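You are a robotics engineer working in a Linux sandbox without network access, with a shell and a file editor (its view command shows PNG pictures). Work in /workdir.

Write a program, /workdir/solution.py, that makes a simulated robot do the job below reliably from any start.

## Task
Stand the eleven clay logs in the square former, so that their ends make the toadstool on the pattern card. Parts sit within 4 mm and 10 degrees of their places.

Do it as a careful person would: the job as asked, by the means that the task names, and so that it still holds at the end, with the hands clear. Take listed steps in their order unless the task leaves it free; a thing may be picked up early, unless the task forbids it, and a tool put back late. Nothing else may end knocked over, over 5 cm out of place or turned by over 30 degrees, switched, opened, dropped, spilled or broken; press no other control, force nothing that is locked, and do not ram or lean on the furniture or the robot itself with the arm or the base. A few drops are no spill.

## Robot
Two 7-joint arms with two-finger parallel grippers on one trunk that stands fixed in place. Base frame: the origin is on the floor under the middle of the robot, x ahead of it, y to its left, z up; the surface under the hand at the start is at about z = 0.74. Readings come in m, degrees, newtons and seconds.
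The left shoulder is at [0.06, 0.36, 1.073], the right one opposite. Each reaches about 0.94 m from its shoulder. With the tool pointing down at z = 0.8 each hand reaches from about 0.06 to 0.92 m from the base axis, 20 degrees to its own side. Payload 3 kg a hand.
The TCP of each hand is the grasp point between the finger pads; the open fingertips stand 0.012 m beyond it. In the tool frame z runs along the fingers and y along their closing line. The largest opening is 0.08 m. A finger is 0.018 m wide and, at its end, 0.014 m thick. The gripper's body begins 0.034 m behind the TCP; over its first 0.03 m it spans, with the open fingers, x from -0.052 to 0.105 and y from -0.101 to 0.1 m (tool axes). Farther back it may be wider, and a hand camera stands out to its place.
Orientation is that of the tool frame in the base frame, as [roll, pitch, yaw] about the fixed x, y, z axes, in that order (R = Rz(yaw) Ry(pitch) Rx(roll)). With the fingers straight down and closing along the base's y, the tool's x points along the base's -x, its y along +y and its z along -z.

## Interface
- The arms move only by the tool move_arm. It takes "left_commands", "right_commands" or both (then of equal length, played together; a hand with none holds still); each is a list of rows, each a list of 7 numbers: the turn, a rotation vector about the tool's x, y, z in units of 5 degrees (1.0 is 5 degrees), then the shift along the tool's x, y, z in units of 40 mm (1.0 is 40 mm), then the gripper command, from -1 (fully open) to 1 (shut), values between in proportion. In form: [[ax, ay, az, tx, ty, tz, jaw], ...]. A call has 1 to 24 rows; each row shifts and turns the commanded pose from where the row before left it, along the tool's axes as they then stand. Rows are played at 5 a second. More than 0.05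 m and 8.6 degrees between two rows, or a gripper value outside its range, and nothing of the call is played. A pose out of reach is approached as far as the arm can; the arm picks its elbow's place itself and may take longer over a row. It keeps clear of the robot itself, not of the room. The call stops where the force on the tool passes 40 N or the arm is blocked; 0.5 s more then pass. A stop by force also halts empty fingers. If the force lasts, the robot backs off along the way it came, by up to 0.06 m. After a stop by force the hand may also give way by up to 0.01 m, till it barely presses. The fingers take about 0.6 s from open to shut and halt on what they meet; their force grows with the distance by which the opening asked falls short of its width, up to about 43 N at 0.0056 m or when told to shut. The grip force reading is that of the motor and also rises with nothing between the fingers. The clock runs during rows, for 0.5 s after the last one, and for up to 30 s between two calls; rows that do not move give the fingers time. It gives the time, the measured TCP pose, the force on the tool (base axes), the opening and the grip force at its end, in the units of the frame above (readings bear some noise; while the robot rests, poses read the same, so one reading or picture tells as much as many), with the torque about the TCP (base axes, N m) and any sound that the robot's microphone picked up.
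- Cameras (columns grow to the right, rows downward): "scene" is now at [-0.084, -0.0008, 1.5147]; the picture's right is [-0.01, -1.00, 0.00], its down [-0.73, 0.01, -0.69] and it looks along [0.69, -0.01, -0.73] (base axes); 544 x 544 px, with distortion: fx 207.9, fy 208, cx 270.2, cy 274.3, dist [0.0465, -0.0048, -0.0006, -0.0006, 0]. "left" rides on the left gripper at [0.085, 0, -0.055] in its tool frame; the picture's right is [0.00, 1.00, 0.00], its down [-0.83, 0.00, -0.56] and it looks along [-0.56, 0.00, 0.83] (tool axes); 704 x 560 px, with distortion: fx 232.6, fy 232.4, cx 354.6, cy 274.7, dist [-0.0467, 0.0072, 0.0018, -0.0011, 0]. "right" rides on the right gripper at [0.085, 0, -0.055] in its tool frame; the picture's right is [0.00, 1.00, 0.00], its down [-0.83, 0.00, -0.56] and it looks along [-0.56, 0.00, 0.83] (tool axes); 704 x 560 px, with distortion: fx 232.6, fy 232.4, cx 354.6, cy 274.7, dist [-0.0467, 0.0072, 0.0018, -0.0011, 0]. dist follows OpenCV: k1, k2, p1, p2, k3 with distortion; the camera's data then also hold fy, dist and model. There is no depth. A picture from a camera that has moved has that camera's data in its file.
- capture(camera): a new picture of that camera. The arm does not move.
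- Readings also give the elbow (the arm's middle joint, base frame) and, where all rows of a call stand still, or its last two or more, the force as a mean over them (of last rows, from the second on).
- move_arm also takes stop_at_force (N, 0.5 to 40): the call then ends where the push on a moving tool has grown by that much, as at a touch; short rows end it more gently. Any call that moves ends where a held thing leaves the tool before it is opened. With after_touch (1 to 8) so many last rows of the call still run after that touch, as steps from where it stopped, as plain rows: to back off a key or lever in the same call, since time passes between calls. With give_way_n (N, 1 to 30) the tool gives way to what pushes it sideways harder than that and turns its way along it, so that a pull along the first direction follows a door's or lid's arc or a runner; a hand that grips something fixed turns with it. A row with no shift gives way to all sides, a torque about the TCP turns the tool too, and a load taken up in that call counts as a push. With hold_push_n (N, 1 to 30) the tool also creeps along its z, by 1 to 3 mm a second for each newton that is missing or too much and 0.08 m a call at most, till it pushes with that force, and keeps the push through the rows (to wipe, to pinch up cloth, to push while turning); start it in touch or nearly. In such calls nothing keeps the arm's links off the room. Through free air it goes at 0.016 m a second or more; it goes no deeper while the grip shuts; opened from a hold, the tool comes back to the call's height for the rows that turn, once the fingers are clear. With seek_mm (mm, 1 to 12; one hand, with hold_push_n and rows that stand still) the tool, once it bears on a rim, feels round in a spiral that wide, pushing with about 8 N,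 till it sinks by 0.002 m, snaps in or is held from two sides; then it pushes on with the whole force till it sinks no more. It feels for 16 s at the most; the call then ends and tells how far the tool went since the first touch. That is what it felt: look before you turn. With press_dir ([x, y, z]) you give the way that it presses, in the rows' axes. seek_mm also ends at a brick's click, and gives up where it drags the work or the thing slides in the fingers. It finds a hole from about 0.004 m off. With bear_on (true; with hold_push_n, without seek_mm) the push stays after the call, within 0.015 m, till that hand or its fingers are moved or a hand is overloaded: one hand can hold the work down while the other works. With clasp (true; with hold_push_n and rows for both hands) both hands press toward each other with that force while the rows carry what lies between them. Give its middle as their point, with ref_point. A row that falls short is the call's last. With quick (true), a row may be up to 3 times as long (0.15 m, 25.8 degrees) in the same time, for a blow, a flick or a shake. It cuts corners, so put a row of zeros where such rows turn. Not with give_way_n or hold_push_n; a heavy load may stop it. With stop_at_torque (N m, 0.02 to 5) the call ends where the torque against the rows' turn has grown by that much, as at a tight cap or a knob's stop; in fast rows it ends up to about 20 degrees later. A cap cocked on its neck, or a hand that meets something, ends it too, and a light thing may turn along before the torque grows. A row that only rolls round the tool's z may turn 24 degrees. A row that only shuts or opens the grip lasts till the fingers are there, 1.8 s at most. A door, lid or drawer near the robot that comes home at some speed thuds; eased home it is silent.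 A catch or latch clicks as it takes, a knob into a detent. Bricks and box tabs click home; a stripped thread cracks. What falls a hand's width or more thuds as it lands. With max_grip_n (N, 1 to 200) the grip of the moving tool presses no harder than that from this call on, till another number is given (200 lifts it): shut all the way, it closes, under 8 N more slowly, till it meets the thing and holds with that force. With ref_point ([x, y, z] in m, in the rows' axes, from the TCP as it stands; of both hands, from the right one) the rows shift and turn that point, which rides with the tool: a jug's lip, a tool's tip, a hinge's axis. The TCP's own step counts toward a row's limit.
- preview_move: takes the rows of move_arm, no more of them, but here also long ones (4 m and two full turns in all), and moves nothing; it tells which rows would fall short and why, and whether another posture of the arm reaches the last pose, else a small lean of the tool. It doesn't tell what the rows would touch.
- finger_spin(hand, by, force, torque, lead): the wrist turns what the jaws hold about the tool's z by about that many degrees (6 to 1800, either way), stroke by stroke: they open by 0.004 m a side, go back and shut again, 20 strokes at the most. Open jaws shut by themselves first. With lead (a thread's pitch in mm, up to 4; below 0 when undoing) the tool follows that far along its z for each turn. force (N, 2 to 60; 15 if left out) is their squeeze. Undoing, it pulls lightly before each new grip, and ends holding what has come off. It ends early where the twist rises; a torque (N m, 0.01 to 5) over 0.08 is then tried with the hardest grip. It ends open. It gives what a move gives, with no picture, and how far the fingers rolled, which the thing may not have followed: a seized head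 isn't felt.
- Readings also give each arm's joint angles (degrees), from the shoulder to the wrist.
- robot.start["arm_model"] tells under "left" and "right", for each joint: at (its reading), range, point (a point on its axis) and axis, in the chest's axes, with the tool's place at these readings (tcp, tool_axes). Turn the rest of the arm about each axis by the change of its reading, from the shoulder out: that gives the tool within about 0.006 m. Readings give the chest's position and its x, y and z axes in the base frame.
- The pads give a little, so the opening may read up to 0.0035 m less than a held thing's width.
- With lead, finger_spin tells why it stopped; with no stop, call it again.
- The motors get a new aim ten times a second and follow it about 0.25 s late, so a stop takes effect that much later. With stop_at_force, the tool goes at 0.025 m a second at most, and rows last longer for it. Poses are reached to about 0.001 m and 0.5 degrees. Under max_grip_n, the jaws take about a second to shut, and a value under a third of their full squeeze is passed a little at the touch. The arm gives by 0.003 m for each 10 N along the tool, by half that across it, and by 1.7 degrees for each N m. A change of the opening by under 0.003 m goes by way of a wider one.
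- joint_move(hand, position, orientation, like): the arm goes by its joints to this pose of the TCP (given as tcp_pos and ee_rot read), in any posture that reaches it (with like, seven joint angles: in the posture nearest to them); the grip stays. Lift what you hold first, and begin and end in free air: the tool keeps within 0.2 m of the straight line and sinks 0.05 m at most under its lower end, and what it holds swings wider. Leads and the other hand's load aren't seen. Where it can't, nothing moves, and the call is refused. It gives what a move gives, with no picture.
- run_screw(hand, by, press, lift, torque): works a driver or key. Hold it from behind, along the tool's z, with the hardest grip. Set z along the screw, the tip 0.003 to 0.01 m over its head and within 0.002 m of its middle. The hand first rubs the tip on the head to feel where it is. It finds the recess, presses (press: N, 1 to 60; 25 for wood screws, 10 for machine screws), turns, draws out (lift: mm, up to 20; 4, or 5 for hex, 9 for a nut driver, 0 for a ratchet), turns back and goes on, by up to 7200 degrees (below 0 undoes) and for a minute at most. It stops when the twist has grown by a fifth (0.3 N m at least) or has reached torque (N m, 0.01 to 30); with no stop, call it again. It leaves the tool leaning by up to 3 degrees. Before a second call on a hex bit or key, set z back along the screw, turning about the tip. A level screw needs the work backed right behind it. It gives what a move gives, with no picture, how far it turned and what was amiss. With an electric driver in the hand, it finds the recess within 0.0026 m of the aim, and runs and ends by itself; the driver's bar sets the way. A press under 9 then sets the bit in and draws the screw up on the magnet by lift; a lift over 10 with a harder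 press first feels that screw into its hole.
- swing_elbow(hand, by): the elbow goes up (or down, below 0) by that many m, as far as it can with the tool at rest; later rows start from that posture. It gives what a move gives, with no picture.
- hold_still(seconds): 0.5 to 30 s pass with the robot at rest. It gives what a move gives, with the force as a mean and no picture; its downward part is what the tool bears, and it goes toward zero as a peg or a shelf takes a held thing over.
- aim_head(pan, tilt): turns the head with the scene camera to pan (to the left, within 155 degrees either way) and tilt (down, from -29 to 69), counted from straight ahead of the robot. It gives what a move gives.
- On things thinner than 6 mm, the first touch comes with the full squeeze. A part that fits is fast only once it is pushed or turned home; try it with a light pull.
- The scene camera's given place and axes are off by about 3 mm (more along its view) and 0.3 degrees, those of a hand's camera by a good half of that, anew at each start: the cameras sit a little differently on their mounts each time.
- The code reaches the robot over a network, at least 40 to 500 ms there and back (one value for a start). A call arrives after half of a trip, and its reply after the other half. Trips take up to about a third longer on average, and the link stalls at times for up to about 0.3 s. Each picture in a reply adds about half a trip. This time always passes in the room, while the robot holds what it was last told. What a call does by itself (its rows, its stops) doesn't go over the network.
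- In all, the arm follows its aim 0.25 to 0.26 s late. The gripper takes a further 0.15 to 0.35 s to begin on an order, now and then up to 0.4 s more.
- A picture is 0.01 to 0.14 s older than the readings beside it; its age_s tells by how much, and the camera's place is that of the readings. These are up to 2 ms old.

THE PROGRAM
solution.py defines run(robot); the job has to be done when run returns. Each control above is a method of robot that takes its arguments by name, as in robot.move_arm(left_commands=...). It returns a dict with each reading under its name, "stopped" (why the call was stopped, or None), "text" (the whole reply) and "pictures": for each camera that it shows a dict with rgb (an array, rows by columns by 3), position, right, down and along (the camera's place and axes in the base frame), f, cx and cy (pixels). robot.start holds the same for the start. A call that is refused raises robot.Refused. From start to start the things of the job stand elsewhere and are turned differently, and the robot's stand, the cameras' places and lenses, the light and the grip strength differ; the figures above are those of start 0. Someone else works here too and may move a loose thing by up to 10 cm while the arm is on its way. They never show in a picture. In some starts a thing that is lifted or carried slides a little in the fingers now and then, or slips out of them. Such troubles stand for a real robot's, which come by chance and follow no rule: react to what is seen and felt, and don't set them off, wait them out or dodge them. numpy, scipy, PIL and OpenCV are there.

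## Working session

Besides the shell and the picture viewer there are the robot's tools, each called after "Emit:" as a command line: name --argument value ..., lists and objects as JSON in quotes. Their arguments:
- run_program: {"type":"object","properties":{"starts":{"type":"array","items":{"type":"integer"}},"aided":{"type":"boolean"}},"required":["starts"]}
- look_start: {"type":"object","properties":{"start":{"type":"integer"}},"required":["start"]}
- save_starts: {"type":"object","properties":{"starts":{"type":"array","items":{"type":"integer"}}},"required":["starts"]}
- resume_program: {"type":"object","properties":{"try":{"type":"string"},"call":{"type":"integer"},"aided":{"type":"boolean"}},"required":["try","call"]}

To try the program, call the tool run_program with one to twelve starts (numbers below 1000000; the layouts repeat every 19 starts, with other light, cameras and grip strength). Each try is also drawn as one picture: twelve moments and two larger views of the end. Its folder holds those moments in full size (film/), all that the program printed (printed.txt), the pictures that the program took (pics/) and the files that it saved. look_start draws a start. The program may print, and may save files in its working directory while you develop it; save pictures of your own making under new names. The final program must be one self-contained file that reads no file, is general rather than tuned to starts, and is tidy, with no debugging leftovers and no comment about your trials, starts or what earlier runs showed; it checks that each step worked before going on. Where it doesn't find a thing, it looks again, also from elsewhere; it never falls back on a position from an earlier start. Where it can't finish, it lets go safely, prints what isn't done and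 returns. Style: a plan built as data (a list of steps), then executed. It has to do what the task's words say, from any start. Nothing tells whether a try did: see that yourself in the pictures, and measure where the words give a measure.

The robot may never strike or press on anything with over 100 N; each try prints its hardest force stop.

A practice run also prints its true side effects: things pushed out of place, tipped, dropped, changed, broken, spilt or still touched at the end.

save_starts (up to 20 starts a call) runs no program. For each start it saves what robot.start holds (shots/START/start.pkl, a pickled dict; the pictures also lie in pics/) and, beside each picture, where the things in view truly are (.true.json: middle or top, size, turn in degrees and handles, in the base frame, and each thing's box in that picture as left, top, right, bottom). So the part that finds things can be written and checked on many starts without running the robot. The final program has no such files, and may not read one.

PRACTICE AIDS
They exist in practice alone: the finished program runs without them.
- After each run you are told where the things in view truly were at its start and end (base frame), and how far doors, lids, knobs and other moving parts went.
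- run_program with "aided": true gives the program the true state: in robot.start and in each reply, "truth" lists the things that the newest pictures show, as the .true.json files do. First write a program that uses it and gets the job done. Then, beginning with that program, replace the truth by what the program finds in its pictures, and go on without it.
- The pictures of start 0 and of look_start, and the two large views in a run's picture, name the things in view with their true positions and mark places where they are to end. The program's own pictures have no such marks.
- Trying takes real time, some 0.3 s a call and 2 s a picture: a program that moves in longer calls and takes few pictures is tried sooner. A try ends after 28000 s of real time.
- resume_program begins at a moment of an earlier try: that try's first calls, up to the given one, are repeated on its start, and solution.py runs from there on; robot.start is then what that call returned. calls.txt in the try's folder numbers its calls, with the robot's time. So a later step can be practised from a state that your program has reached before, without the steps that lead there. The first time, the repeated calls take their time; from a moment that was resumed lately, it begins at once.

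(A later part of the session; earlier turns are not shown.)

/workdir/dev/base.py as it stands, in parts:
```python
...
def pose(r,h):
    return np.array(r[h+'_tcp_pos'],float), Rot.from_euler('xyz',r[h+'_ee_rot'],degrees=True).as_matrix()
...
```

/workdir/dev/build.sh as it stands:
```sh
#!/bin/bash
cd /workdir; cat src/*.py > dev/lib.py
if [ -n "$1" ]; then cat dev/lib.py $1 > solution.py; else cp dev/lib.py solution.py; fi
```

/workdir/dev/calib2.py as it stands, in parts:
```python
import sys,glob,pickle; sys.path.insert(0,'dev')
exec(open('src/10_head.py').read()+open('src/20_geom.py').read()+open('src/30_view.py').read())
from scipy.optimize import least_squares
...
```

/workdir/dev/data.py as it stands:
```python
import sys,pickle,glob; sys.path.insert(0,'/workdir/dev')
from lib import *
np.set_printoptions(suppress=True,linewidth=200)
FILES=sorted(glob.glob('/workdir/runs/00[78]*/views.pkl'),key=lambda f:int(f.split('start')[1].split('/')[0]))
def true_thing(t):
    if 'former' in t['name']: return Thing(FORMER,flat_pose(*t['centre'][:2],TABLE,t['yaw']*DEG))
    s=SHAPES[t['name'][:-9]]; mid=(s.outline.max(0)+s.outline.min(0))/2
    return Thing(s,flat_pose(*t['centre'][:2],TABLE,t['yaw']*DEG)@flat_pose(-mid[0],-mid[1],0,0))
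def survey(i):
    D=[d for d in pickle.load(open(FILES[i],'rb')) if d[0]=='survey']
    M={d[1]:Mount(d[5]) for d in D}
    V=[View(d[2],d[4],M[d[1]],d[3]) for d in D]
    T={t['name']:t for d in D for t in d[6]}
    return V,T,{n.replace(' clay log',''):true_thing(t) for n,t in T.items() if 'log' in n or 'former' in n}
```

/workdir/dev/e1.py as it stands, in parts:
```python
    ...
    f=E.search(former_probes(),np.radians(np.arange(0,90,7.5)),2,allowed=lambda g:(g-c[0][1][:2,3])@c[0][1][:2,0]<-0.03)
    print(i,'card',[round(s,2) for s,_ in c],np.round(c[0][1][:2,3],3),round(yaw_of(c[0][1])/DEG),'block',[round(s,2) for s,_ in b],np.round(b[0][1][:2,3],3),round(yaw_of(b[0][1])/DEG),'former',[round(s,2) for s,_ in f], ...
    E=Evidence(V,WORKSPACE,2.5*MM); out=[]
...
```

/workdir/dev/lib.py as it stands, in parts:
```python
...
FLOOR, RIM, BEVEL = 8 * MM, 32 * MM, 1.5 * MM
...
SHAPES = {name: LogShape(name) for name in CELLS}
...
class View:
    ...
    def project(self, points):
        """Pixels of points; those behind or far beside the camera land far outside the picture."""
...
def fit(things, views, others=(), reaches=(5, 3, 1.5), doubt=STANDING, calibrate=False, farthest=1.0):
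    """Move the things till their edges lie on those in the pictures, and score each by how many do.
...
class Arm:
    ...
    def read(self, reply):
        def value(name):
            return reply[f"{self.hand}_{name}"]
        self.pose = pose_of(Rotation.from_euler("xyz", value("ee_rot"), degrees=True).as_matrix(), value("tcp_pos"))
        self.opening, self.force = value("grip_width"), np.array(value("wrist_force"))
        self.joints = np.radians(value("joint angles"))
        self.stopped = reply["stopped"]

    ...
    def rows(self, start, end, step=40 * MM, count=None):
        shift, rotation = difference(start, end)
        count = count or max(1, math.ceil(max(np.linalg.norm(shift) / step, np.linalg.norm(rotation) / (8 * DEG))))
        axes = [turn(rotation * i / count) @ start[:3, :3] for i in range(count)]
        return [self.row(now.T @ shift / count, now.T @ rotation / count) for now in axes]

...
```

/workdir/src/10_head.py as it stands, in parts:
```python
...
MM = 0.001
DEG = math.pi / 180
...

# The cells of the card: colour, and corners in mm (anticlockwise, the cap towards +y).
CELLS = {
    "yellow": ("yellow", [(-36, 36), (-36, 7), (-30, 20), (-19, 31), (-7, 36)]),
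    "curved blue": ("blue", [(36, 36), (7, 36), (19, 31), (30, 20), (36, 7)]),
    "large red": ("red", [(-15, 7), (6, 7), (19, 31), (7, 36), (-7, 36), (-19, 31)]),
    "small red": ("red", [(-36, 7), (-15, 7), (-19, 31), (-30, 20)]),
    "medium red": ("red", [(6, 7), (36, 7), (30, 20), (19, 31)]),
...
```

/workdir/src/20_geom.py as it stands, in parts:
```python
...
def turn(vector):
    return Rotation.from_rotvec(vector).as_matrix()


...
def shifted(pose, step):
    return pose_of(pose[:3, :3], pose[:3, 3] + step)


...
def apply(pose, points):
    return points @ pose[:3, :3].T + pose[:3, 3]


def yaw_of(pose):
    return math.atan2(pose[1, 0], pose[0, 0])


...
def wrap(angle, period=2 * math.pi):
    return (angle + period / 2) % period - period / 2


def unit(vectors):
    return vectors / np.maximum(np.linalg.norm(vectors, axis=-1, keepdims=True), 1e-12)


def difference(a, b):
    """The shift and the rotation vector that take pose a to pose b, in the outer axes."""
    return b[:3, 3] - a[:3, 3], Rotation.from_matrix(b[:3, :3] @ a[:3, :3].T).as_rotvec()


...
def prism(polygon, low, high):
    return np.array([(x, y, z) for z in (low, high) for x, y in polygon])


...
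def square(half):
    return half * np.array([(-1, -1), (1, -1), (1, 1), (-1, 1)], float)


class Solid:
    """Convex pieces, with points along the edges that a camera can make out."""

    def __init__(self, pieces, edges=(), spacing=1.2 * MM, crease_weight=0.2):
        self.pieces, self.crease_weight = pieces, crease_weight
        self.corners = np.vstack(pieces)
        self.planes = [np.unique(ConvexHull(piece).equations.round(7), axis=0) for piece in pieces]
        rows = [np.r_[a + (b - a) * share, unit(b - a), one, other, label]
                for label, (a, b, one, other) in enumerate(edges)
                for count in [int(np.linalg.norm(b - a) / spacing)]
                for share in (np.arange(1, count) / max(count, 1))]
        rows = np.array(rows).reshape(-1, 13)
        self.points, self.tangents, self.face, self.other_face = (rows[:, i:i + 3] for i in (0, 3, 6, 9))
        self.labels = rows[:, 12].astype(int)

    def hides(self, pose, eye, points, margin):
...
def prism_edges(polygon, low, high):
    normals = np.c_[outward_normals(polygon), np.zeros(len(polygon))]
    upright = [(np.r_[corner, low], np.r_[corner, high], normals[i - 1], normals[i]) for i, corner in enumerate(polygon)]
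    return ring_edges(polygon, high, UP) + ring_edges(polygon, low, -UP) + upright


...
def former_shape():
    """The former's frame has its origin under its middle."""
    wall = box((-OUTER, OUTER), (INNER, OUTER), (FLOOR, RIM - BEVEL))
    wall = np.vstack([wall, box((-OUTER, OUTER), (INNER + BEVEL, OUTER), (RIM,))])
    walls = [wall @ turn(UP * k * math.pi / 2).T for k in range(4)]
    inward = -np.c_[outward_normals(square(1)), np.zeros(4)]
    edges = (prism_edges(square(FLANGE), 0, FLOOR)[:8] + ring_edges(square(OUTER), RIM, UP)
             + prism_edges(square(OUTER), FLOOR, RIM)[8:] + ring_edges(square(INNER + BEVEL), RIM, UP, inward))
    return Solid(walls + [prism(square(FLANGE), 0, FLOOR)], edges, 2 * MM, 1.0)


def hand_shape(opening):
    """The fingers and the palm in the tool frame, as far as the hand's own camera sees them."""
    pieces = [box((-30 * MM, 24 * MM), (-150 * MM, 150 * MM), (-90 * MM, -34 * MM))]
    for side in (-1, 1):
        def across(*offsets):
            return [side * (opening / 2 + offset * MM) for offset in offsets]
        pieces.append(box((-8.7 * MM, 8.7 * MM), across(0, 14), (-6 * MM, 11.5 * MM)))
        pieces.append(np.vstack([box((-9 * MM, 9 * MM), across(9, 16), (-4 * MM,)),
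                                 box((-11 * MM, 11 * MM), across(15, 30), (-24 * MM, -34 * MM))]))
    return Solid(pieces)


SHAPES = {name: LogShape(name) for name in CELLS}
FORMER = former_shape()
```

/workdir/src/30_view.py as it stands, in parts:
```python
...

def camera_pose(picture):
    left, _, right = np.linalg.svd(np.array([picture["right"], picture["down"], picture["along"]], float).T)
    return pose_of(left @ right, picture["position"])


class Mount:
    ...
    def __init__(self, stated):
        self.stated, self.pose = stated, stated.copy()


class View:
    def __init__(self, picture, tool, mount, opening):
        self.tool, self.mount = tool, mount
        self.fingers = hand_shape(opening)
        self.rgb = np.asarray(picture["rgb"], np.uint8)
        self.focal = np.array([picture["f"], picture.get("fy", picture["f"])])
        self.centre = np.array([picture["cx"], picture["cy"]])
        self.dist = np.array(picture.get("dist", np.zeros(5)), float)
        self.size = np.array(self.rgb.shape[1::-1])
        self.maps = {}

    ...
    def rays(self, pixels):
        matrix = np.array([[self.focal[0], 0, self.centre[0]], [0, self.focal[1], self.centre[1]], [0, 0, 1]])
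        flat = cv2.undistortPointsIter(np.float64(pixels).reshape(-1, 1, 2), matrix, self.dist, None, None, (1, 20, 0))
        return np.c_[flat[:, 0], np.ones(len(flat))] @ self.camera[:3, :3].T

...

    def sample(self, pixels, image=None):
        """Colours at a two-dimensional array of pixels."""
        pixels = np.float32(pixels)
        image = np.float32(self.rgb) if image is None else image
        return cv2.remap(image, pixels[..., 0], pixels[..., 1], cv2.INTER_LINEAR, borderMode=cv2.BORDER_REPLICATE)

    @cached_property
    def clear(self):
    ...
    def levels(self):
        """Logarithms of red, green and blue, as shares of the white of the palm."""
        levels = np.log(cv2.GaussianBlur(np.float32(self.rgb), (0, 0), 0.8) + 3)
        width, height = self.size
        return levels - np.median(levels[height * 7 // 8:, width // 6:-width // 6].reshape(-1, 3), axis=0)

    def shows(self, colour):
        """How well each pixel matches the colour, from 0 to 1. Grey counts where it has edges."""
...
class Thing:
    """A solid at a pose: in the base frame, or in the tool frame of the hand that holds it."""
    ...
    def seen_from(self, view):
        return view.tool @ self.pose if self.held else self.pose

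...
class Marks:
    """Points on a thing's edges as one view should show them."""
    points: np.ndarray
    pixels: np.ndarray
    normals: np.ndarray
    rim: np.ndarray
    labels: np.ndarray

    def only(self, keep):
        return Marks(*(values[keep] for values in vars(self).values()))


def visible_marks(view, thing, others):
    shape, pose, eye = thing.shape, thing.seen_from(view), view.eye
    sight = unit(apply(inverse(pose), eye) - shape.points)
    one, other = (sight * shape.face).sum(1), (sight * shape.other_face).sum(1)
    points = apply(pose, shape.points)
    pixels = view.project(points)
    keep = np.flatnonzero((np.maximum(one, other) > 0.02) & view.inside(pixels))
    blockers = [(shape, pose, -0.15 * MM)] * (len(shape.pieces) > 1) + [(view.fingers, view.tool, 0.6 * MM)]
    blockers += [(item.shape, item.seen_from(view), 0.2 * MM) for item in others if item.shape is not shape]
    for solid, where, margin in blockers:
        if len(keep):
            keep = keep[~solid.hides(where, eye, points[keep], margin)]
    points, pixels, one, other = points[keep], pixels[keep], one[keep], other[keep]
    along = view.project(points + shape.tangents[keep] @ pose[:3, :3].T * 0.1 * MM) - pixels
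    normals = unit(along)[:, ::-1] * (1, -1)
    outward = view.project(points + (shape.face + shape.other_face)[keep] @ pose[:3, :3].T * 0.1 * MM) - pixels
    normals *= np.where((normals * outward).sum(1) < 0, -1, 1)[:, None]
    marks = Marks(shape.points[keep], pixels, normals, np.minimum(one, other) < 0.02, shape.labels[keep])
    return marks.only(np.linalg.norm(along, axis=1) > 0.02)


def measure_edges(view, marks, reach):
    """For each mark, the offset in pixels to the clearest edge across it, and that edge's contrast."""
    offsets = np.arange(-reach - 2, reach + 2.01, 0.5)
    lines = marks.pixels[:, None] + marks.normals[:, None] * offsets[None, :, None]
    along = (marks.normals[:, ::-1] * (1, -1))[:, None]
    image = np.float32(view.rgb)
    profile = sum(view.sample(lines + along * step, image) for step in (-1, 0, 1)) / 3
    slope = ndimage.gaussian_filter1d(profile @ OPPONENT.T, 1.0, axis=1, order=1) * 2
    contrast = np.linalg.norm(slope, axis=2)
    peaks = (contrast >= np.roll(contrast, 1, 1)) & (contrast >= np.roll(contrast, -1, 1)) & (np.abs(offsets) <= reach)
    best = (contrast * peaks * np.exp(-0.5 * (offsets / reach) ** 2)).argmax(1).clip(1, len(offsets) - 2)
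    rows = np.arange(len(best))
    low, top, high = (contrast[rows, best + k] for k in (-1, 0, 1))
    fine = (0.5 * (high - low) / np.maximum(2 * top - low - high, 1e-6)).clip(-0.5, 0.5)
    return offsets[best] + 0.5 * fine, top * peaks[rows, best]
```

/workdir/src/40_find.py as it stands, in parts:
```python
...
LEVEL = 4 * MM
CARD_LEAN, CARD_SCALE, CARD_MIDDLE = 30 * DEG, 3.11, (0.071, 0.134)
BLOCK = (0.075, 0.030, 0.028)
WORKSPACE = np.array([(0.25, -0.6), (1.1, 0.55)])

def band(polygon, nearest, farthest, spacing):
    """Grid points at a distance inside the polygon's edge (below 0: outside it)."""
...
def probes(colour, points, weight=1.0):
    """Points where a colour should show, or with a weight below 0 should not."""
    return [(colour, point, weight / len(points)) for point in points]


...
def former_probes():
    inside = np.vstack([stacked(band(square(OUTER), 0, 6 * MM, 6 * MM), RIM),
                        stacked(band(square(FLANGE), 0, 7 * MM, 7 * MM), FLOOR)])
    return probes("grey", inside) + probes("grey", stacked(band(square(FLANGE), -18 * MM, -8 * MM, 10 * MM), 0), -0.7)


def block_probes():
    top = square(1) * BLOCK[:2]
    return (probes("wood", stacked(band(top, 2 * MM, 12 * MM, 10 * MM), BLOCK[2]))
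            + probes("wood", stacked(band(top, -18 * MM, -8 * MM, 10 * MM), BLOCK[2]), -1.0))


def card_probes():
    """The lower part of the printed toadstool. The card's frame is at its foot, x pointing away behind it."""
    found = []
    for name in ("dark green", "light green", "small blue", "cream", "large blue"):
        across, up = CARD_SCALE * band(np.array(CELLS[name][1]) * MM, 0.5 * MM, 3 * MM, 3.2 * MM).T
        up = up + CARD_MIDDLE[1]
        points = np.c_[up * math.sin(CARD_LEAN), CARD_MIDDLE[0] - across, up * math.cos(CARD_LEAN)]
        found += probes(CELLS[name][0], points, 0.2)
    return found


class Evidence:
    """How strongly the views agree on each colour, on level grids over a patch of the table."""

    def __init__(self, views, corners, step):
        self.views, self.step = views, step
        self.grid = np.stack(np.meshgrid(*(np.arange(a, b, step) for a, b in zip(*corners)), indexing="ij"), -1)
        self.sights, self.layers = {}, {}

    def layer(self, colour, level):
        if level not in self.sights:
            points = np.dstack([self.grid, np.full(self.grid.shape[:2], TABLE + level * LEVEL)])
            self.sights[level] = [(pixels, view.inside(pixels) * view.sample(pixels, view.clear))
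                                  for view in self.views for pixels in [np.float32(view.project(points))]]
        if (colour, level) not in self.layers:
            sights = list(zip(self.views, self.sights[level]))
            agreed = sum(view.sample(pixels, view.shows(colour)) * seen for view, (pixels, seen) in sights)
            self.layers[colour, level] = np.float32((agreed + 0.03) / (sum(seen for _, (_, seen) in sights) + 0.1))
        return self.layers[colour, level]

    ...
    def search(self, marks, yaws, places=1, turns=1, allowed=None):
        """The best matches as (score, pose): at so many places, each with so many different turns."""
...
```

```bash
cd /workdir; python3 - <<'E'
p='src/30_view.py'; s=open(p).read()
s=s.replace('''self.rgb = np.asarray(picture["rgb"], np.uint8)''','''self.rgb = np.float32(picture["rgb"])''')
s=s.replace('''    def sample(self, pixels, image=None):
        """Colours at a two-dimensional array of pixels."""
        pixels = np.float32(pixels)
        image = np.float32(self.rgb) if image is None else image
        return cv2.remap(image, pixels[..., 0], pixels[..., 1], cv2.INTER_LINEAR, borderMode=cv2.BORDER_REPLICATE)

''','')
s=s.replace('''def camera_pose(picture):''','''def sample(image, pixels):
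    """The image's values at a two-dimensional array of pixels."""
    return cv2.remap(image, np.float32(pixels), None, cv2.INTER_LINEAR, borderMode=cv2.BORDER_REPLICATE)


def camera_pose(picture):''')
s=s.replace("cv2.GaussianBlur(np.float32(self.rgb), (0, 0), 0.8)","cv2.GaussianBlur(self.rgb, (0, 0), 0.8)")
s=s.replace('''    image = np.float32(view.rgb)
    profile = sum(view.sample(lines + along * step, image) for step in (-1, 0, 1)) / 3''','''    profile = sum(sample(view.rgb, lines + along * step) for step in (-1, 0, 1)) / 3''')
s=s.replace('''    blockers += [(item.shape, item.seen_from(view), 0.2 * MM) for item in others if item.shape is not shape]
''','''    blockers += [(item.shape, item.seen_from(view), 0.2 * MM) for item in others
                 if item.shape is not shape and may_overlap(view, item, thing)]
''')
s=s.replace('''def visible_marks(''','''def may_overlap(view, one, other):
    sights = [apply(item.seen_from(view), item.shape.middle) - view.eye for item in (one, other)]
    spans = [math.asin(min(item.shape.radius / np.linalg.norm(sight), 1)) for item, sight in zip((one, other), sights)]
    return unit(sights[0]) @ unit(sights[1]) > math.cos(sum(spans))


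def visible_marks(''')
open(p,'w').write(s)
p='src/20_geom.py'; s=open(p).read()
s=s.replace('''        self.corners = np.vstack(pieces)
''','''        self.corners = np.vstack(pieces)
        self.middle = (self.corners.min(0) + self.corners.max(0)) / 2
        self.radius = np.linalg.norm(self.corners - self.middle, axis=1).max()
''')
s=s.replace('''def hand_shape(opening):''','''def on_card(across, up):
    """Points on the card's face. The card's frame is at the middle of its foot, with x pointing away behind it."""
    return np.stack([up * math.sin(CARD_LEAN), across, up * math.cos(CARD_LEAN)], -1)


def on_print(points):
    return on_card(PRINT_MIDDLE[0] - PRINT_SCALE * points[:, 0], PRINT_MIDDLE[1] + PRINT_SCALE * points[:, 1])


def card_shape():
    face = on_card(np.array([-1, 1, 1, -1]) * CARD_WIDTH / 2, np.array([0, 0, 1, 1]) * CARD_LENGTH)
    front = turn((0, CARD_LEAN, 0)) @ (-1, 0, 0)
    rings = [face] + [on_print(np.array(corners) * MM) for _, corners in CELLS.values()]
    edges = [(a, b, front, front) for ring in rings for a, b in zip(ring, np.roll(ring, -1, 0))]
    return Solid([np.vstack([face, face - front * 3 * MM])], edges, 8 * MM, 1.0)


def hand_shape(opening):''')
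s=s.replace("FORMER = former_shape()","""FORMER, CARD = former_shape(), card_shape()
BLOCK = Solid([prism(square(1) * BLOCK_HALF, 0, BLOCK_HEIGHT)],
              prism_edges(square(1) * BLOCK_HALF, 0, BLOCK_HEIGHT), 4 * MM)""")
open(p,'w').write(s)
p='src/10_head.py'; s=open(p).read()
s=s.replace('''
# The cells of the card''','''CARD_WIDTH, CARD_LENGTH, CARD_LEAN = 0.42, 0.305, 30 * DEG
PRINT_SCALE, PRINT_MIDDLE = 3.11, (0.071, 0.134)
BLOCK_HALF, BLOCK_HEIGHT, PIN_HEIGHT = (0.075, 0.03), 0.028, 0.15

# The cells of the card''')
open(p,'w').write(s)
p='src/40_find.py'; s=open(p).read()
s=s.replace('''CARD_LEAN, CARD_SCALE, CARD_MIDDLE = 30 * DEG, 3.11, (0.071, 0.134)
BLOCK = (0.075, 0.030, 0.028)
''','')
s=s.replace("BLOCK[:2]","BLOCK_HALF").replace("BLOCK[2]","BLOCK_HEIGHT")
a=s.index('def card_probes'); b=s.index('class Evidence')
s=s[:a]+'''def card_probes():
    lower = [CELLS[name] for name in ("dark green", "light green", "small blue", "cream", "large blue")]
    return [probe for colour, corners in lower
            for probe in probes(colour, on_print(band(np.array(corners) * MM, 0.5 * MM, 3 * MM, 3.2 * MM)), 0.2)]


'''+s[b:]
s=s.replace("view.sample(pixels, view.clear)","sample(view.clear, pixels)").replace("view.sample(pixels, view.shows(colour))","sample(view.shows(colour), pixels)")
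open(p,'w').write(s)
E
dev/build.sh; cat > dev/e2.py <<'E'
import sys,time; sys.path.insert(0,'dev')
from data import *
def err(a,b,per=360): s,r=difference(a,b); return round(np.linalg.norm(s)*1e3,1),round(wrap(r[2]/DEG,per),1)
for i in range(int(sys.argv[1]),19,2):
    V,T,G=survey(i); t0=time.time()
    E=Evidence(V,WORKSPACE,4*MM)
    c=Thing(CARD,E.search(card_probes(),np.radians(np.arange(-12,13,2)))[0][1]); fit([c],V,(),(12,8,5,3))
    b=Thing(BLOCK,E.search(block_probes(),np.radians(np.arange(0,180,10)))[0][1]); fit([b],V,(),(12,8,5,3))
    f=Thing(FORMER,E.search(former_probes(),np.radians(np.arange(0,90,7.5)),allowed=lambda g:(g-c.pose[:2,3])@c.pose[:2,0]<-0.03)[0][1]); p0=f.pose
    F=[Thing(FORMER,shifted(p0,np.r_[d,0]*MM)) for d in ([0,0],[6,0],[-6,0],[0,6],[0,-6])]
    for f in F: fit([f],V,(),(10,6,4,2.5,1.5))
    print(i,'card',round(c.score,2),np.round(c.pose[:2,3],3),round(yaw_of(c.pose)/DEG,1),'block',round(b.score,2),np.round(b.pose[:2,3],3),round(yaw_of(b.pose)/DEG),'former',[(round(f.score,2),*err(f.pose,G['square cane former'].pose,90)) for f in F].__repr__().replace('np.float64',''),round(time.time()-t0,1))
E
export OMP_NUM_THREADS=1; python3 dev/e2.py 0 > /tmp/a & python3 dev/e2.py 1 > /tmp/b; wait; cat /tmp/a /tmp/b | sort -n
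```

```text
0 card 0.51 [ 0.805 -0.053] -1.5 block 0.51 [ 0.673 -0.383] 0 former [((0.5), (2.3), (-1.0)), ((0.5), (2.2), (-1.0)), ((0.46), (6.3), (-1.2)), ((0.47), (3.9), (-1.0)), ((0.5), (2.3), (-0.8))] 4.8
1 card 0.52 [ 0.834 -0.007] 0.4 block 0.58 [ 0.67  -0.386] -1 former [((0.54), (3.6), (0.1)), ((0.42), (2.0), (1.4)), ((0.53), (3.8), (0.0)), ((0.48), (3.6), (0.0)), ((0.54), (3.6), (0.1))] 5.7
2 card 0.52 [ 0.835 -0.078] 1.5 block 0.6 [ 0.671 -0.439] 0 former [((0.58), (2.0), (0.4)), ((0.53), (0.9), (0.2)), ((0.6), (2.3), (0.5)), ((0.58), (2.1), (0.4)), ((0.57), (1.8), (0.4))] 4.6
3 card 0.56 [0.831 0.012] 1.1 block 0.39 [ 0.67  -0.333] -1 former [((0.36), (5.9), (-0.4)), ((0.27), (14.9), (-4.4)), ((0.39), (2.1), (0.2)), ((0.4), (4.5), (-0.0)), ((0.3), (14.7), (-1.6))] 3.7
4 card 0.52 [ 0.812 -0.108] -3.4 block 0.17 [ 0.671 -0.44 ] 162 former [((0.52), (4.6), (-0.3)), ((0.48), (4.8), (-0.6)), ((0.52), (4.6), (-0.3)), ((0.52), (5.1), (-0.1)), ((0.58), (1.6), (0.2))] 4.5
5 card 0.47 [0.882 0.045] 0.5 block 0.44 [ 0.72  -0.334] 0 former [((0.44), (2.2), (-0.3)), ((0.43), (1.8), (-0.3)), ((0.44), (2.3), (-0.3)), ((0.44), (2.3), (-0.1)), ((0.42), (1.7), (-0.1))] 4.3
6 card 0.49 [ 0.89  -0.055] -0.2 block 0.74 [ 0.722 -0.438] 0 former [((0.44), (0.8), (0.1)), ((0.44), (0.9), (0.3)), ((0.46), (1.4), (0.0)), ((0.45), (0.9), (0.2)), ((0.49), (2.4), (0.1))] 5.8
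7 card 0.5 [0.884 0.121] -1.1 block 0.51 [ 0.721 -0.286] 0 former [((0.55), (1.3), (-0.2)), ((0.55), (1.2), (-0.3)), ((0.52), (1.9), (-0.2)), ((0.55), (1.3), (-0.2)), ((0.55), (1.4), (-0.2))] 5.3
8 card 0.48 [0.834 0.045] 0.6 block 0.48 [ 0.672 -0.333] 0 former [((0.58), (0.3), (-0.5)), ((0.58), (0.3), (-0.5)), ((0.58), (0.3), (-0.5)), ((0.58), (0.3), (-0.5)), ((0.58), (0.3), (-0.5))] 4.6
9 card 0.51 [ 0.835 -0.003] -0.1 block 0.58 [ 0.671 -0.382] 0 former [((0.47), (1.3), (0.5)), ((0.48), (1.2), (0.5)), ((0.46), (1.3), (0.5)), ((0.47), (1.6), (0.6)), ((0.46), (1.1), (0.7))] 5.6
10 card 0.48 [0.809 0.061] -2.9 block 0.67 [ 0.671 -0.387] 0 former [((0.49), (2.1), (-0.8)), ((0.43), (1.6), (-1.0)), ((0.49), (1.9), (-0.7)), ((0.46), (1.7), (-0.9)), ((0.5), (2.3), (-0.6))] 5.1
11 card 0.47 [0.879 0.031] -0.0 block 0.7 [ 0.723 -0.336] 0 former [((0.52), (2.1), (-0.3)), ((0.53), (1.9), (-0.3)), ((0.52), (2.2), (-0.2)), ((0.53), (2.0), (-0.3)), ((0.52), (2.1), (-0.2))] 4.9
12 card 0.31 [ 0.829 -0.152] -3.6 block 0.16 [ 0.671 -0.445] 163 former [((0.46), (0.8), (-0.4)), ((0.46), (1.1), (-0.1)), ((0.4), (0.9), (-0.5)), ((0.43), (1.0), (-0.4)), ((0.47), (1.2), (-0.4))] 3.8
13 card 0.48 [ 0.816 -0.156] -0.2 block 0.13 [ 0.669 -0.433] 169 former [((0.61), (0.9), (-0.4)), ((0.61), (0.9), (-0.4)), ((0.61), (0.9), (-0.4)), ((0.59), (0.9), (-0.4)), ((0.61), (0.9), (-0.3))] 4.0
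14 card 0.46 [ 0.884 -0.057] 0.3 block 0.63 [ 0.721 -0.435] 0 former [((0.48), (1.1), (0.4)), ((0.39), (3.3), (2.7)), ((0.4), (3.3), (1.0)), ((0.36), (4.5), (4.3)), ((0.48), (1.2), (-0.2))] 4.2
15 card 0.55 [0.942 0.005] 0.4 block 0.47 [ 0.772 -0.387] -1 former [((0.56), (1.7), (0.2)), ((0.54), (0.9), (0.4)), ((0.56), (1.8), (0.3)), ((0.56), (1.7), (0.2)), ((0.55), (1.5), (0.3))] 5.1
16 card 0.49 [ 0.889 -0.072] -1.2 block 0.47 [ 0.721 -0.481] 0 former [((0.51), (1.1), (0.1)), ((0.52), (0.8), (0.0)), ((0.49), (2.1), (0.2)), ((0.51), (1.3), (-0.0)), ((0.51), (1.0), (0.3))] 4.7
17 card 0.52 [ 0.871 -0.063] -1.3 block 0.32 [ 0.723 -0.436] 0 former [((0.46), (1.6), (0.1)), ((0.45), (1.3), (0.2)), ((0.41), (5.5), (-0.9)), ((0.42), (1.3), (0.3)), ((0.46), (1.9), (0.1))] 5.2
18 card 0.56 [ 0.876 -0.137] 2.9 block 0.65 [ 0.72  -0.433] 0 former [((0.5), (2.2), (-0.3)), ((0.4), (1.5), (0.9)), ((0.5), (2.3), (-0.3)), ((0.55), (2.1), (-0.1)), ((0.5), (2.3), (-0.3))] 4.5
```

```bash
cd /workdir; cat > dev/show.py <<'E'
import sys; sys.path.insert(0,'/workdir/dev')
from data import *
from PIL import Image
def crop(v,things,centre=None,half=90,z=4,marks=True,gain=1.0):
    c=v.project(centre if centre is not None else apply(things[0].seen_from(v),things[0].shape.middle)); x0,y0=np.int32(c)-half
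    M=np.float32([[z,0,-x0*z+(z-1)/2],[0,z,-y0*z+(z-1)/2]])
    im=np.uint8((cv2.warpAffine(v.rgb,M,(2*half*z,2*half*z),flags=cv2.INTER_CUBIC)*gain).clip(0,255))
    if marks:
      for t in things:
        for p in visible_marks(v,t,things).pixels: cv2.circle(im,tuple(np.int32((M[:,:2]@p+M[:,2])*16)),16,(255,0,0) if t.shape is FORMER else (0,0,0),-1,shift=4,lineType=cv2.LINE_AA)
    return im
def grid(ims,n,path):
    ims=ims+[ims[0]*0]*(-len(ims)%n)
    Image.fromarray(np.vstack([np.hstack(ims[i:i+n]) for i in range(0,len(ims),n)])).save(path)
E
python3 - <<'E'
import sys; sys.path.insert(0,'dev')
from show import *
ims=[]
for i,k in ((4,2),(14,0),(3,1),(1,0),(10,5),(17,3)):
    V,T,G=survey(i); th=[G[n] for n in SHAPES]; fit(th,V,(),(7,5,3,1.5,1.5),calibrate=True)
    f=G['square cane former']; 
    ims.append(crop(V[k],[f],half=105,z=3,gain=1.5))
grid(ims,3,'v/f.png')
E
```

```text
(no output)
```

View /workdir/v/f.png

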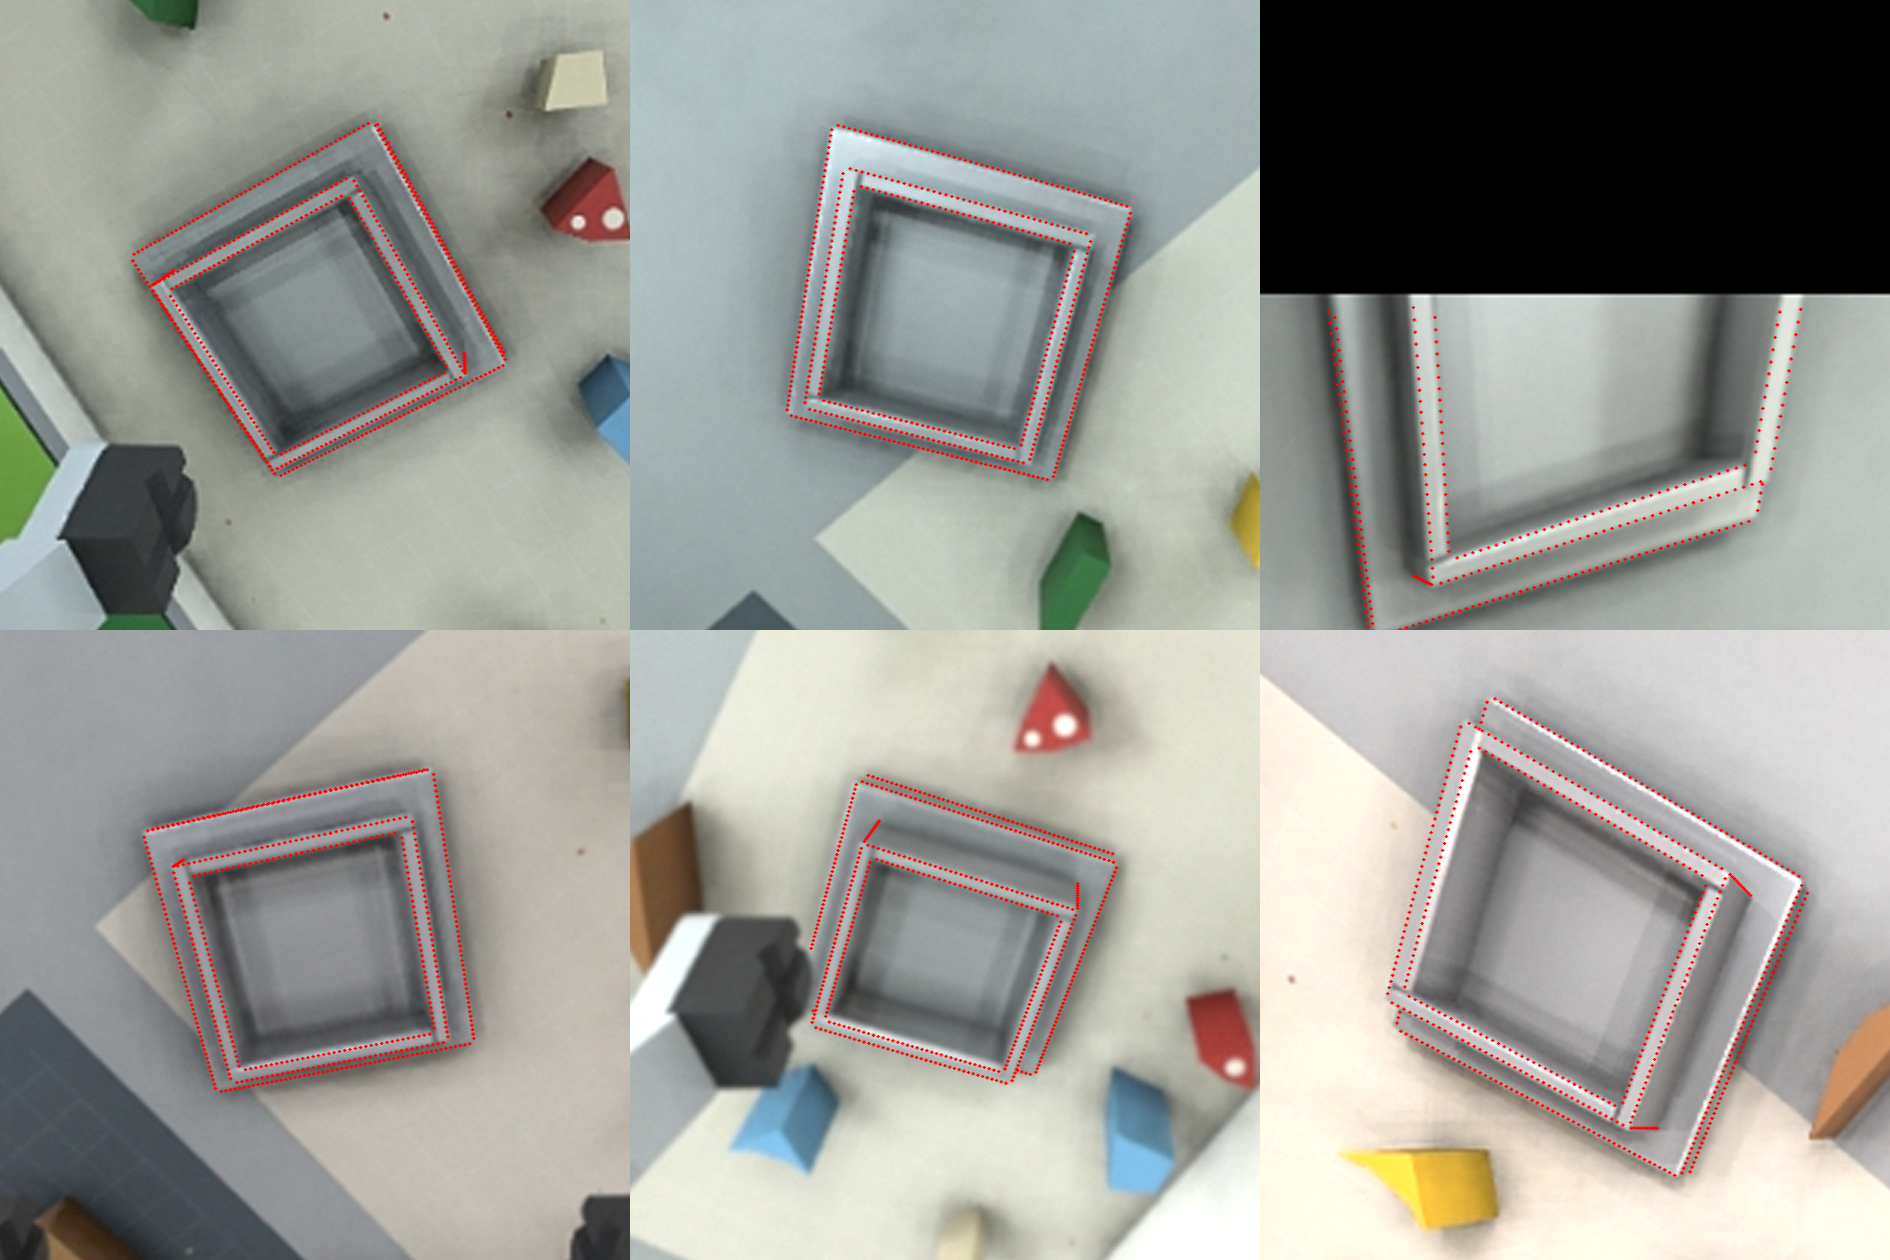

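```bash
cd /workdir; python3 - <<'E'
p='src/30_view.py'; s=open(p).read()
old=s[s.index("    outward = view.project(points + (shape.face"):s.index("    return marks.only(")]
new='''    faces = np.array([shape.face[keep], shape.other_face[keep]])
    seen, beyond = np.where((one > 0.02)[:, None], faces, faces[::-1])
    outward = beyond - seen * (seen * beyond).sum(1)[:, None]
    outward = view.project(points + outward @ pose[:3, :3].T * 0.1 * MM) - pixels
    normals *= np.where((normals * outward).sum(1) < 0, -1, 1)[:, None]
    marks = Marks(shape.points[keep], pixels, normals, np.minimum(one, other) < 0.02, shape.bright[keep])
'''
s=s.replace(old,new).replace("    labels: np.ndarray\n","    bright: np.ndarray\n")
s=s.replace('''    contrast = np.linalg.norm(slope, axis=2)
''','''    slope[..., 0] *= np.where(marks.bright[:, None] & (slope[..., 0] > 0), 0.1, 1)
    contrast = np.linalg.norm(slope, axis=2)
''')
open(p,'w').write(s)
p='src/20_geom.py'; s=open(p).read()
s=s.replace("def __init__(self, pieces, edges=(), spacing=1.2 * MM, crease_weight=0.2):","def __init__(self, pieces, edges=(), spacing=1.2 * MM, crease_weight=0.2, bright_above=math.inf):")
s=s.replace("unit(b - a), one, other, label]\n                for label, (a, b, one, other) in enumerate(edges)","unit(b - a), one, other]\n                for a, b, one, other in edges").replace("reshape(-1, 13)","reshape(-1, 12)")
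s=s.replace("        self.labels = rows[:, 12].astype(int)\n","        self.bright = self.points[:, 2] > bright_above\n")
s=s.replace("edges, 2 * MM, 1.0)","edges, 2 * MM, 1.0, RIM - 0.1 * MM)")
open(p,'w').write(s)
E
dev/build.sh; cat > dev/e3.py <<'E'
import sys,time; sys.path.insert(0,'dev')
from data import *
def err(a,b,per=360): s,r=difference(a,b); return np.round(np.r_[s[:2]*1e3,wrap(r[2]/DEG,per)],1).tolist()
for i in range(int(sys.argv[1]),19,2):
    V,T,G=survey(i); t0=time.time()
    th=[G[n] for n in SHAPES]; fit(th,V,(),(7,5,3,1.5,1.5),calibrate=True); p0=G['square cane former'].pose
    F=[Thing(FORMER,shifted(p0,np.r_[d,0]*MM)) for d in ([0,0],[6,0],[-6,0],[0,6],[0,-6])]
    for f in F: fit([f],V,th,(8,5,3,1.5))
    S=[]
    for v in V:
        f=Thing(FORMER,p0); fit([f],[v],th,(4,2.5,1.5)); S.append((round(f.score,2),err(F[0].pose,f.pose)))
    print(i,err(p0,F[0].pose),[(round(f.score,2),round(np.linalg.norm(err(F[0].pose,f.pose)),1)) for f in F].__repr__().replace('np.float64','').replace('(','').replace(')',''),'|',S.__repr__().replace('np.float64','').replace('(','').replace(')','').replace(',',''))
E
export OMP_NUM_THREADS=1; python3 dev/e3.py 0 > /tmp/a & python3 dev/e3.py 1 > /tmp/b; wait; cat /tmp/a /tmp/b | sort -n
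```

```text
0 [-0.7, 0.0, 0.5] [0.65, 0.0, 0.65, 0.0, 0.65, 0.0, 0.65, 0.0, 0.65, 0.0] | [0.63 [0.1 0.2 -0.0] 0.58 [-0.2 -0.4 -0.2] 0.72 [0.0 0.0 0.2] 0.67 [-0.2 0.1 -0.0] 0.64 [-0.3 0.1 -0.1] 0.69 [0.2 -0.2 0.0]]
1 [-0.5, 0.5, 0.0] [0.66, 0.0, 0.66, 0.0, 0.66, 0.0, 0.66, 0.0, 0.66, 0.0] | [0.8 [-0.0 -0.1 -0.0] 0.65 [0.2 0.0 -0.0] 0.86 [-0.2 -0.3 0.1] 0.47 [0.5 0.4 -0.1] 0.48 [-0.2 0.3 -0.1] 0.69 [-0.1 0.1 -0.5]]
2 [-0.5, 0.2, -0.3] [0.7, 0.0, 0.7, 0.0, 0.7, 0.0, 0.7, 0.0, 0.7, 0.0] | [0.72 [-0.1 0.2 -0.1] 0.65 [0.1 -0.1 -0.1] 0.76 [0.1 0.2 0.2] 0.71 [-0.2 0.0 -0.0] 0.64 [-0.6 0.1 -0.1] 0.74 [0.2 -0.1 -0.0]]
3 [-0.1, -0.3, -0.2] [0.6, 0.0, 0.6, 0.0, 0.6, 0.0, 0.6, 0.0, 0.6, 0.0] | [0.66 [-0.3 1.2 0.1] 0.72 [0.2 -0.1 0.3] 0.6 [-0.2 -0.2 -0.1] 0.52 [0.1 -0.2 0.1] 0.77 [-0.1 0.2 -0.2] 0.65 [-0.6 -0.2 -0.1]]
4 [-0.3, 0.4, -0.2] [0.67, 0.0, 0.67, 0.0, 0.67, 0.0, 0.67, 0.0, 0.67, 0.0] | [0.73 [0.0 -0.2 -0.2] 0.65 [-0.4 -0.1 -0.3] 0.8 [0.0 -0.0 -0.0] 0.65 [0.3 0.0 0.2] 0.57 [-0.4 0.3 0.2] 0.64 [0.6 0.4 0.6]]
5 [-0.0, 0.3, 0.0] [0.64, 0.0, 0.64, 0.0, 0.64, 0.0, 0.64, 0.0, 0.64, 0.0] | [0.65 [0.0 -0.1 -0.1] 0.61 [0.1 0.1 -0.1] 0.65 [0.0 0.1 0.2] 0.65 [0.1 0.0 -0.0] 0.7 [-0.5 0.0 -0.0] 0.61 [0.1 -0.1 0.1]]
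6 [0.3, -0.1, -0.3] [0.69, 0.0, 0.69, 0.0, 0.69, 0.0, 0.69, 0.0, 0.69, 0.0] | [0.66 [0.1 0.2 -0.0] 0.68 [0.0 -0.1 -0.1] 0.8 [-0.0 -0.1 0.1] 0.62 [-0.3 -0.0 -0.0] 0.67 [-0.1 0.1 -0.0] 0.72 [0.0 -0.0 0.0]]
7 [-0.6, -0.3, 0.4] [0.61, 0.0, 0.62, 0.1, 0.61, 0.0, 0.62, 0.0, 0.61, 0.0] | [0.68 [-0.6 -0.3 0.1] 0.68 [-0.6 -0.4 -0.1] 0.64 [0.6 0.1 -0.2] 0.6 [0.0 0.3 0.1] 0.58 [-1.1 0.1 -0.0] 0.59 [0.2 0.2 0.0]]
8 [0.1, 0.0, 0.4] [0.68, 0.0, 0.68, 0.0, 0.68, 0.0, 0.68, 0.0, 0.68, 0.0] | [0.76 [-0.1 -0.5 -0.0] 0.71 [-0.4 -0.1 -0.0] 0.68 [-0.3 0.2 0.2] 0.69 [0.2 -0.0 0.1] 0.59 [-0.2 -0.0 -0.0] 0.74 [0.4 0.2 0.1]]
9 [0.2, 0.2, -0.4] [0.65, 0.0, 0.65, 0.0, 0.65, 0.0, 0.65, 0.0, 0.65, 0.0] | [0.64 [0.4 0.1 0.0] 0.61 [-0.1 -0.5 0.2] 0.73 [-0.1 -0.2 0.1] 0.69 [-0.3 0.2 -0.1] 0.61 [-0.7 0.0 -0.0] 0.75 [0.1 0.0 -0.1]]
10 [-0.4, 0.2, 0.7] [0.63, 0.0, 0.63, 0.0, 0.63, 0.0, 0.63, 0.0, 0.63, 0.0] | [0.7 [0.3 0.1 -0.0] 0.65 [-0.3 -0.2 -0.2] 0.77 [0.1 0.1 -0.1] 0.57 [0.0 -0.2 0.0] 0.53 [-0.3 0.2 0.2] 0.57 [0.2 0.1 0.3]]
11 [-0.5, 0.0, 0.1] [0.62, 0.0, 0.62, 0.0, 0.62, 0.0, 0.62, 0.0, 0.62, 0.0] | [0.69 [-0.1 0.0 -0.1] 0.64 [-0.1 -0.4 -0.2] 0.69 [0.0 0.0 -0.1] 0.62 [0.0 0.0 0.1] 0.52 [-0.4 0.3 0.2] 0.59 [0.5 0.1 0.1]]
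12 [-0.1, 0.3, 0.2] [0.63, 0.0, 0.63, 0.0, 0.63, 0.0, 0.63, 0.0, 0.63, 0.0] | [0.75 [0.1 0.2 -0.1] 0.66 [0.3 -0.4 -0.0] 0.75 [-0.0 -0.1 0.0] 0.6 [0.2 -0.1 0.1] 0.55 [-0.3 0.4 0.1] 0.53 [-0.0 0.0 -0.2]]
13 [-0.3, -0.1, 0.2] [0.67, 0.0, 0.67, 0.0, 0.67, 0.0, 0.67, 0.0, 0.67, 0.0] | [0.73 [-0.1 0.0 -0.0] 0.63 [0.0 0.0 0.2] 0.73 [0.1 -0.0 0.1] 0.58 [-0.1 0.1 -0.1] 0.66 [-0.4 -0.1 -0.1] 0.67 [0.3 0.0 0.0]]
14 [0.4, 0.1, 0.2] [0.66, 0.0, 0.66, 0.0, 0.66, 0.0, 0.66, 0.0, 0.66, 0.0] | [0.84 [-0.1 -0.2 0.1] 0.71 [-0.1 0.2 -0.1] 0.82 [-0.1 0.0 -0.1] 0.78 [-0.7 -2.7 0.2] 0.5 [-0.2 -0.4 -0.1] 0.54 [0.3 -0.9 0.2]]
15 [-0.3, 0.5, -0.5] [0.66, 0.0, 0.66, 0.0, 0.66, 0.0, 0.66, 0.0, 0.66, 0.0] | [0.62 [0.1 -0.2 0.1] 0.62 [-0.6 -0.0 0.4] 0.65 [0.2 -0.1 0.4] 0.67 [-0.4 0.1 -0.1] 0.68 [-0.1 0.2 -0.1] 0.78 [0.5 -0.1 -0.1]]
16 [-0.5, -0.6, -0.4] [0.61, 0.0, 0.61, 0.0, 0.61, 0.0, 0.61, 0.0, 0.61, 0.0] | [0.57 [0.1 0.1 -0.1] 0.62 [-1.1 0.7 0.1] 0.67 [0.1 -0.2 0.2] 0.57 [-0.0 0.2 -0.1] 0.67 [-1.2 0.4 -0.2] 0.62 [0.3 -0.4 -0.1]]
17 [0.2, 0.4, -0.4] [0.69, 0.0, 0.69, 0.0, 0.69, 0.0, 0.69, 0.0, 0.69, 0.0] | [0.66 [0.1 0.1 -0.2] 0.64 [-0.2 0.1 0.1] 0.77 [0.1 -0.0 0.1] 0.71 [-0.1 -0.1 0.0] 0.61 [0.4 -0.2 0.1] 0.76 [-0.2 0.0 -0.0]]
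18 [-0.4, -0.4, 0.4] [0.59, 0.0, 0.59, 0.0, 0.59, 0.0, 0.59, 0.0, 0.59, 0.0] | [0.64 [-0.1 0.0 0.1] 0.6 [-0.0 0.1 -0.1] 0.65 [0.5 -0.1 -0.1] 0.0 [0.4 0.4 -0.4] 0.6 [-0.6 0.7 0.1] 0.0 [0.4 0.4 -0.4]]
```

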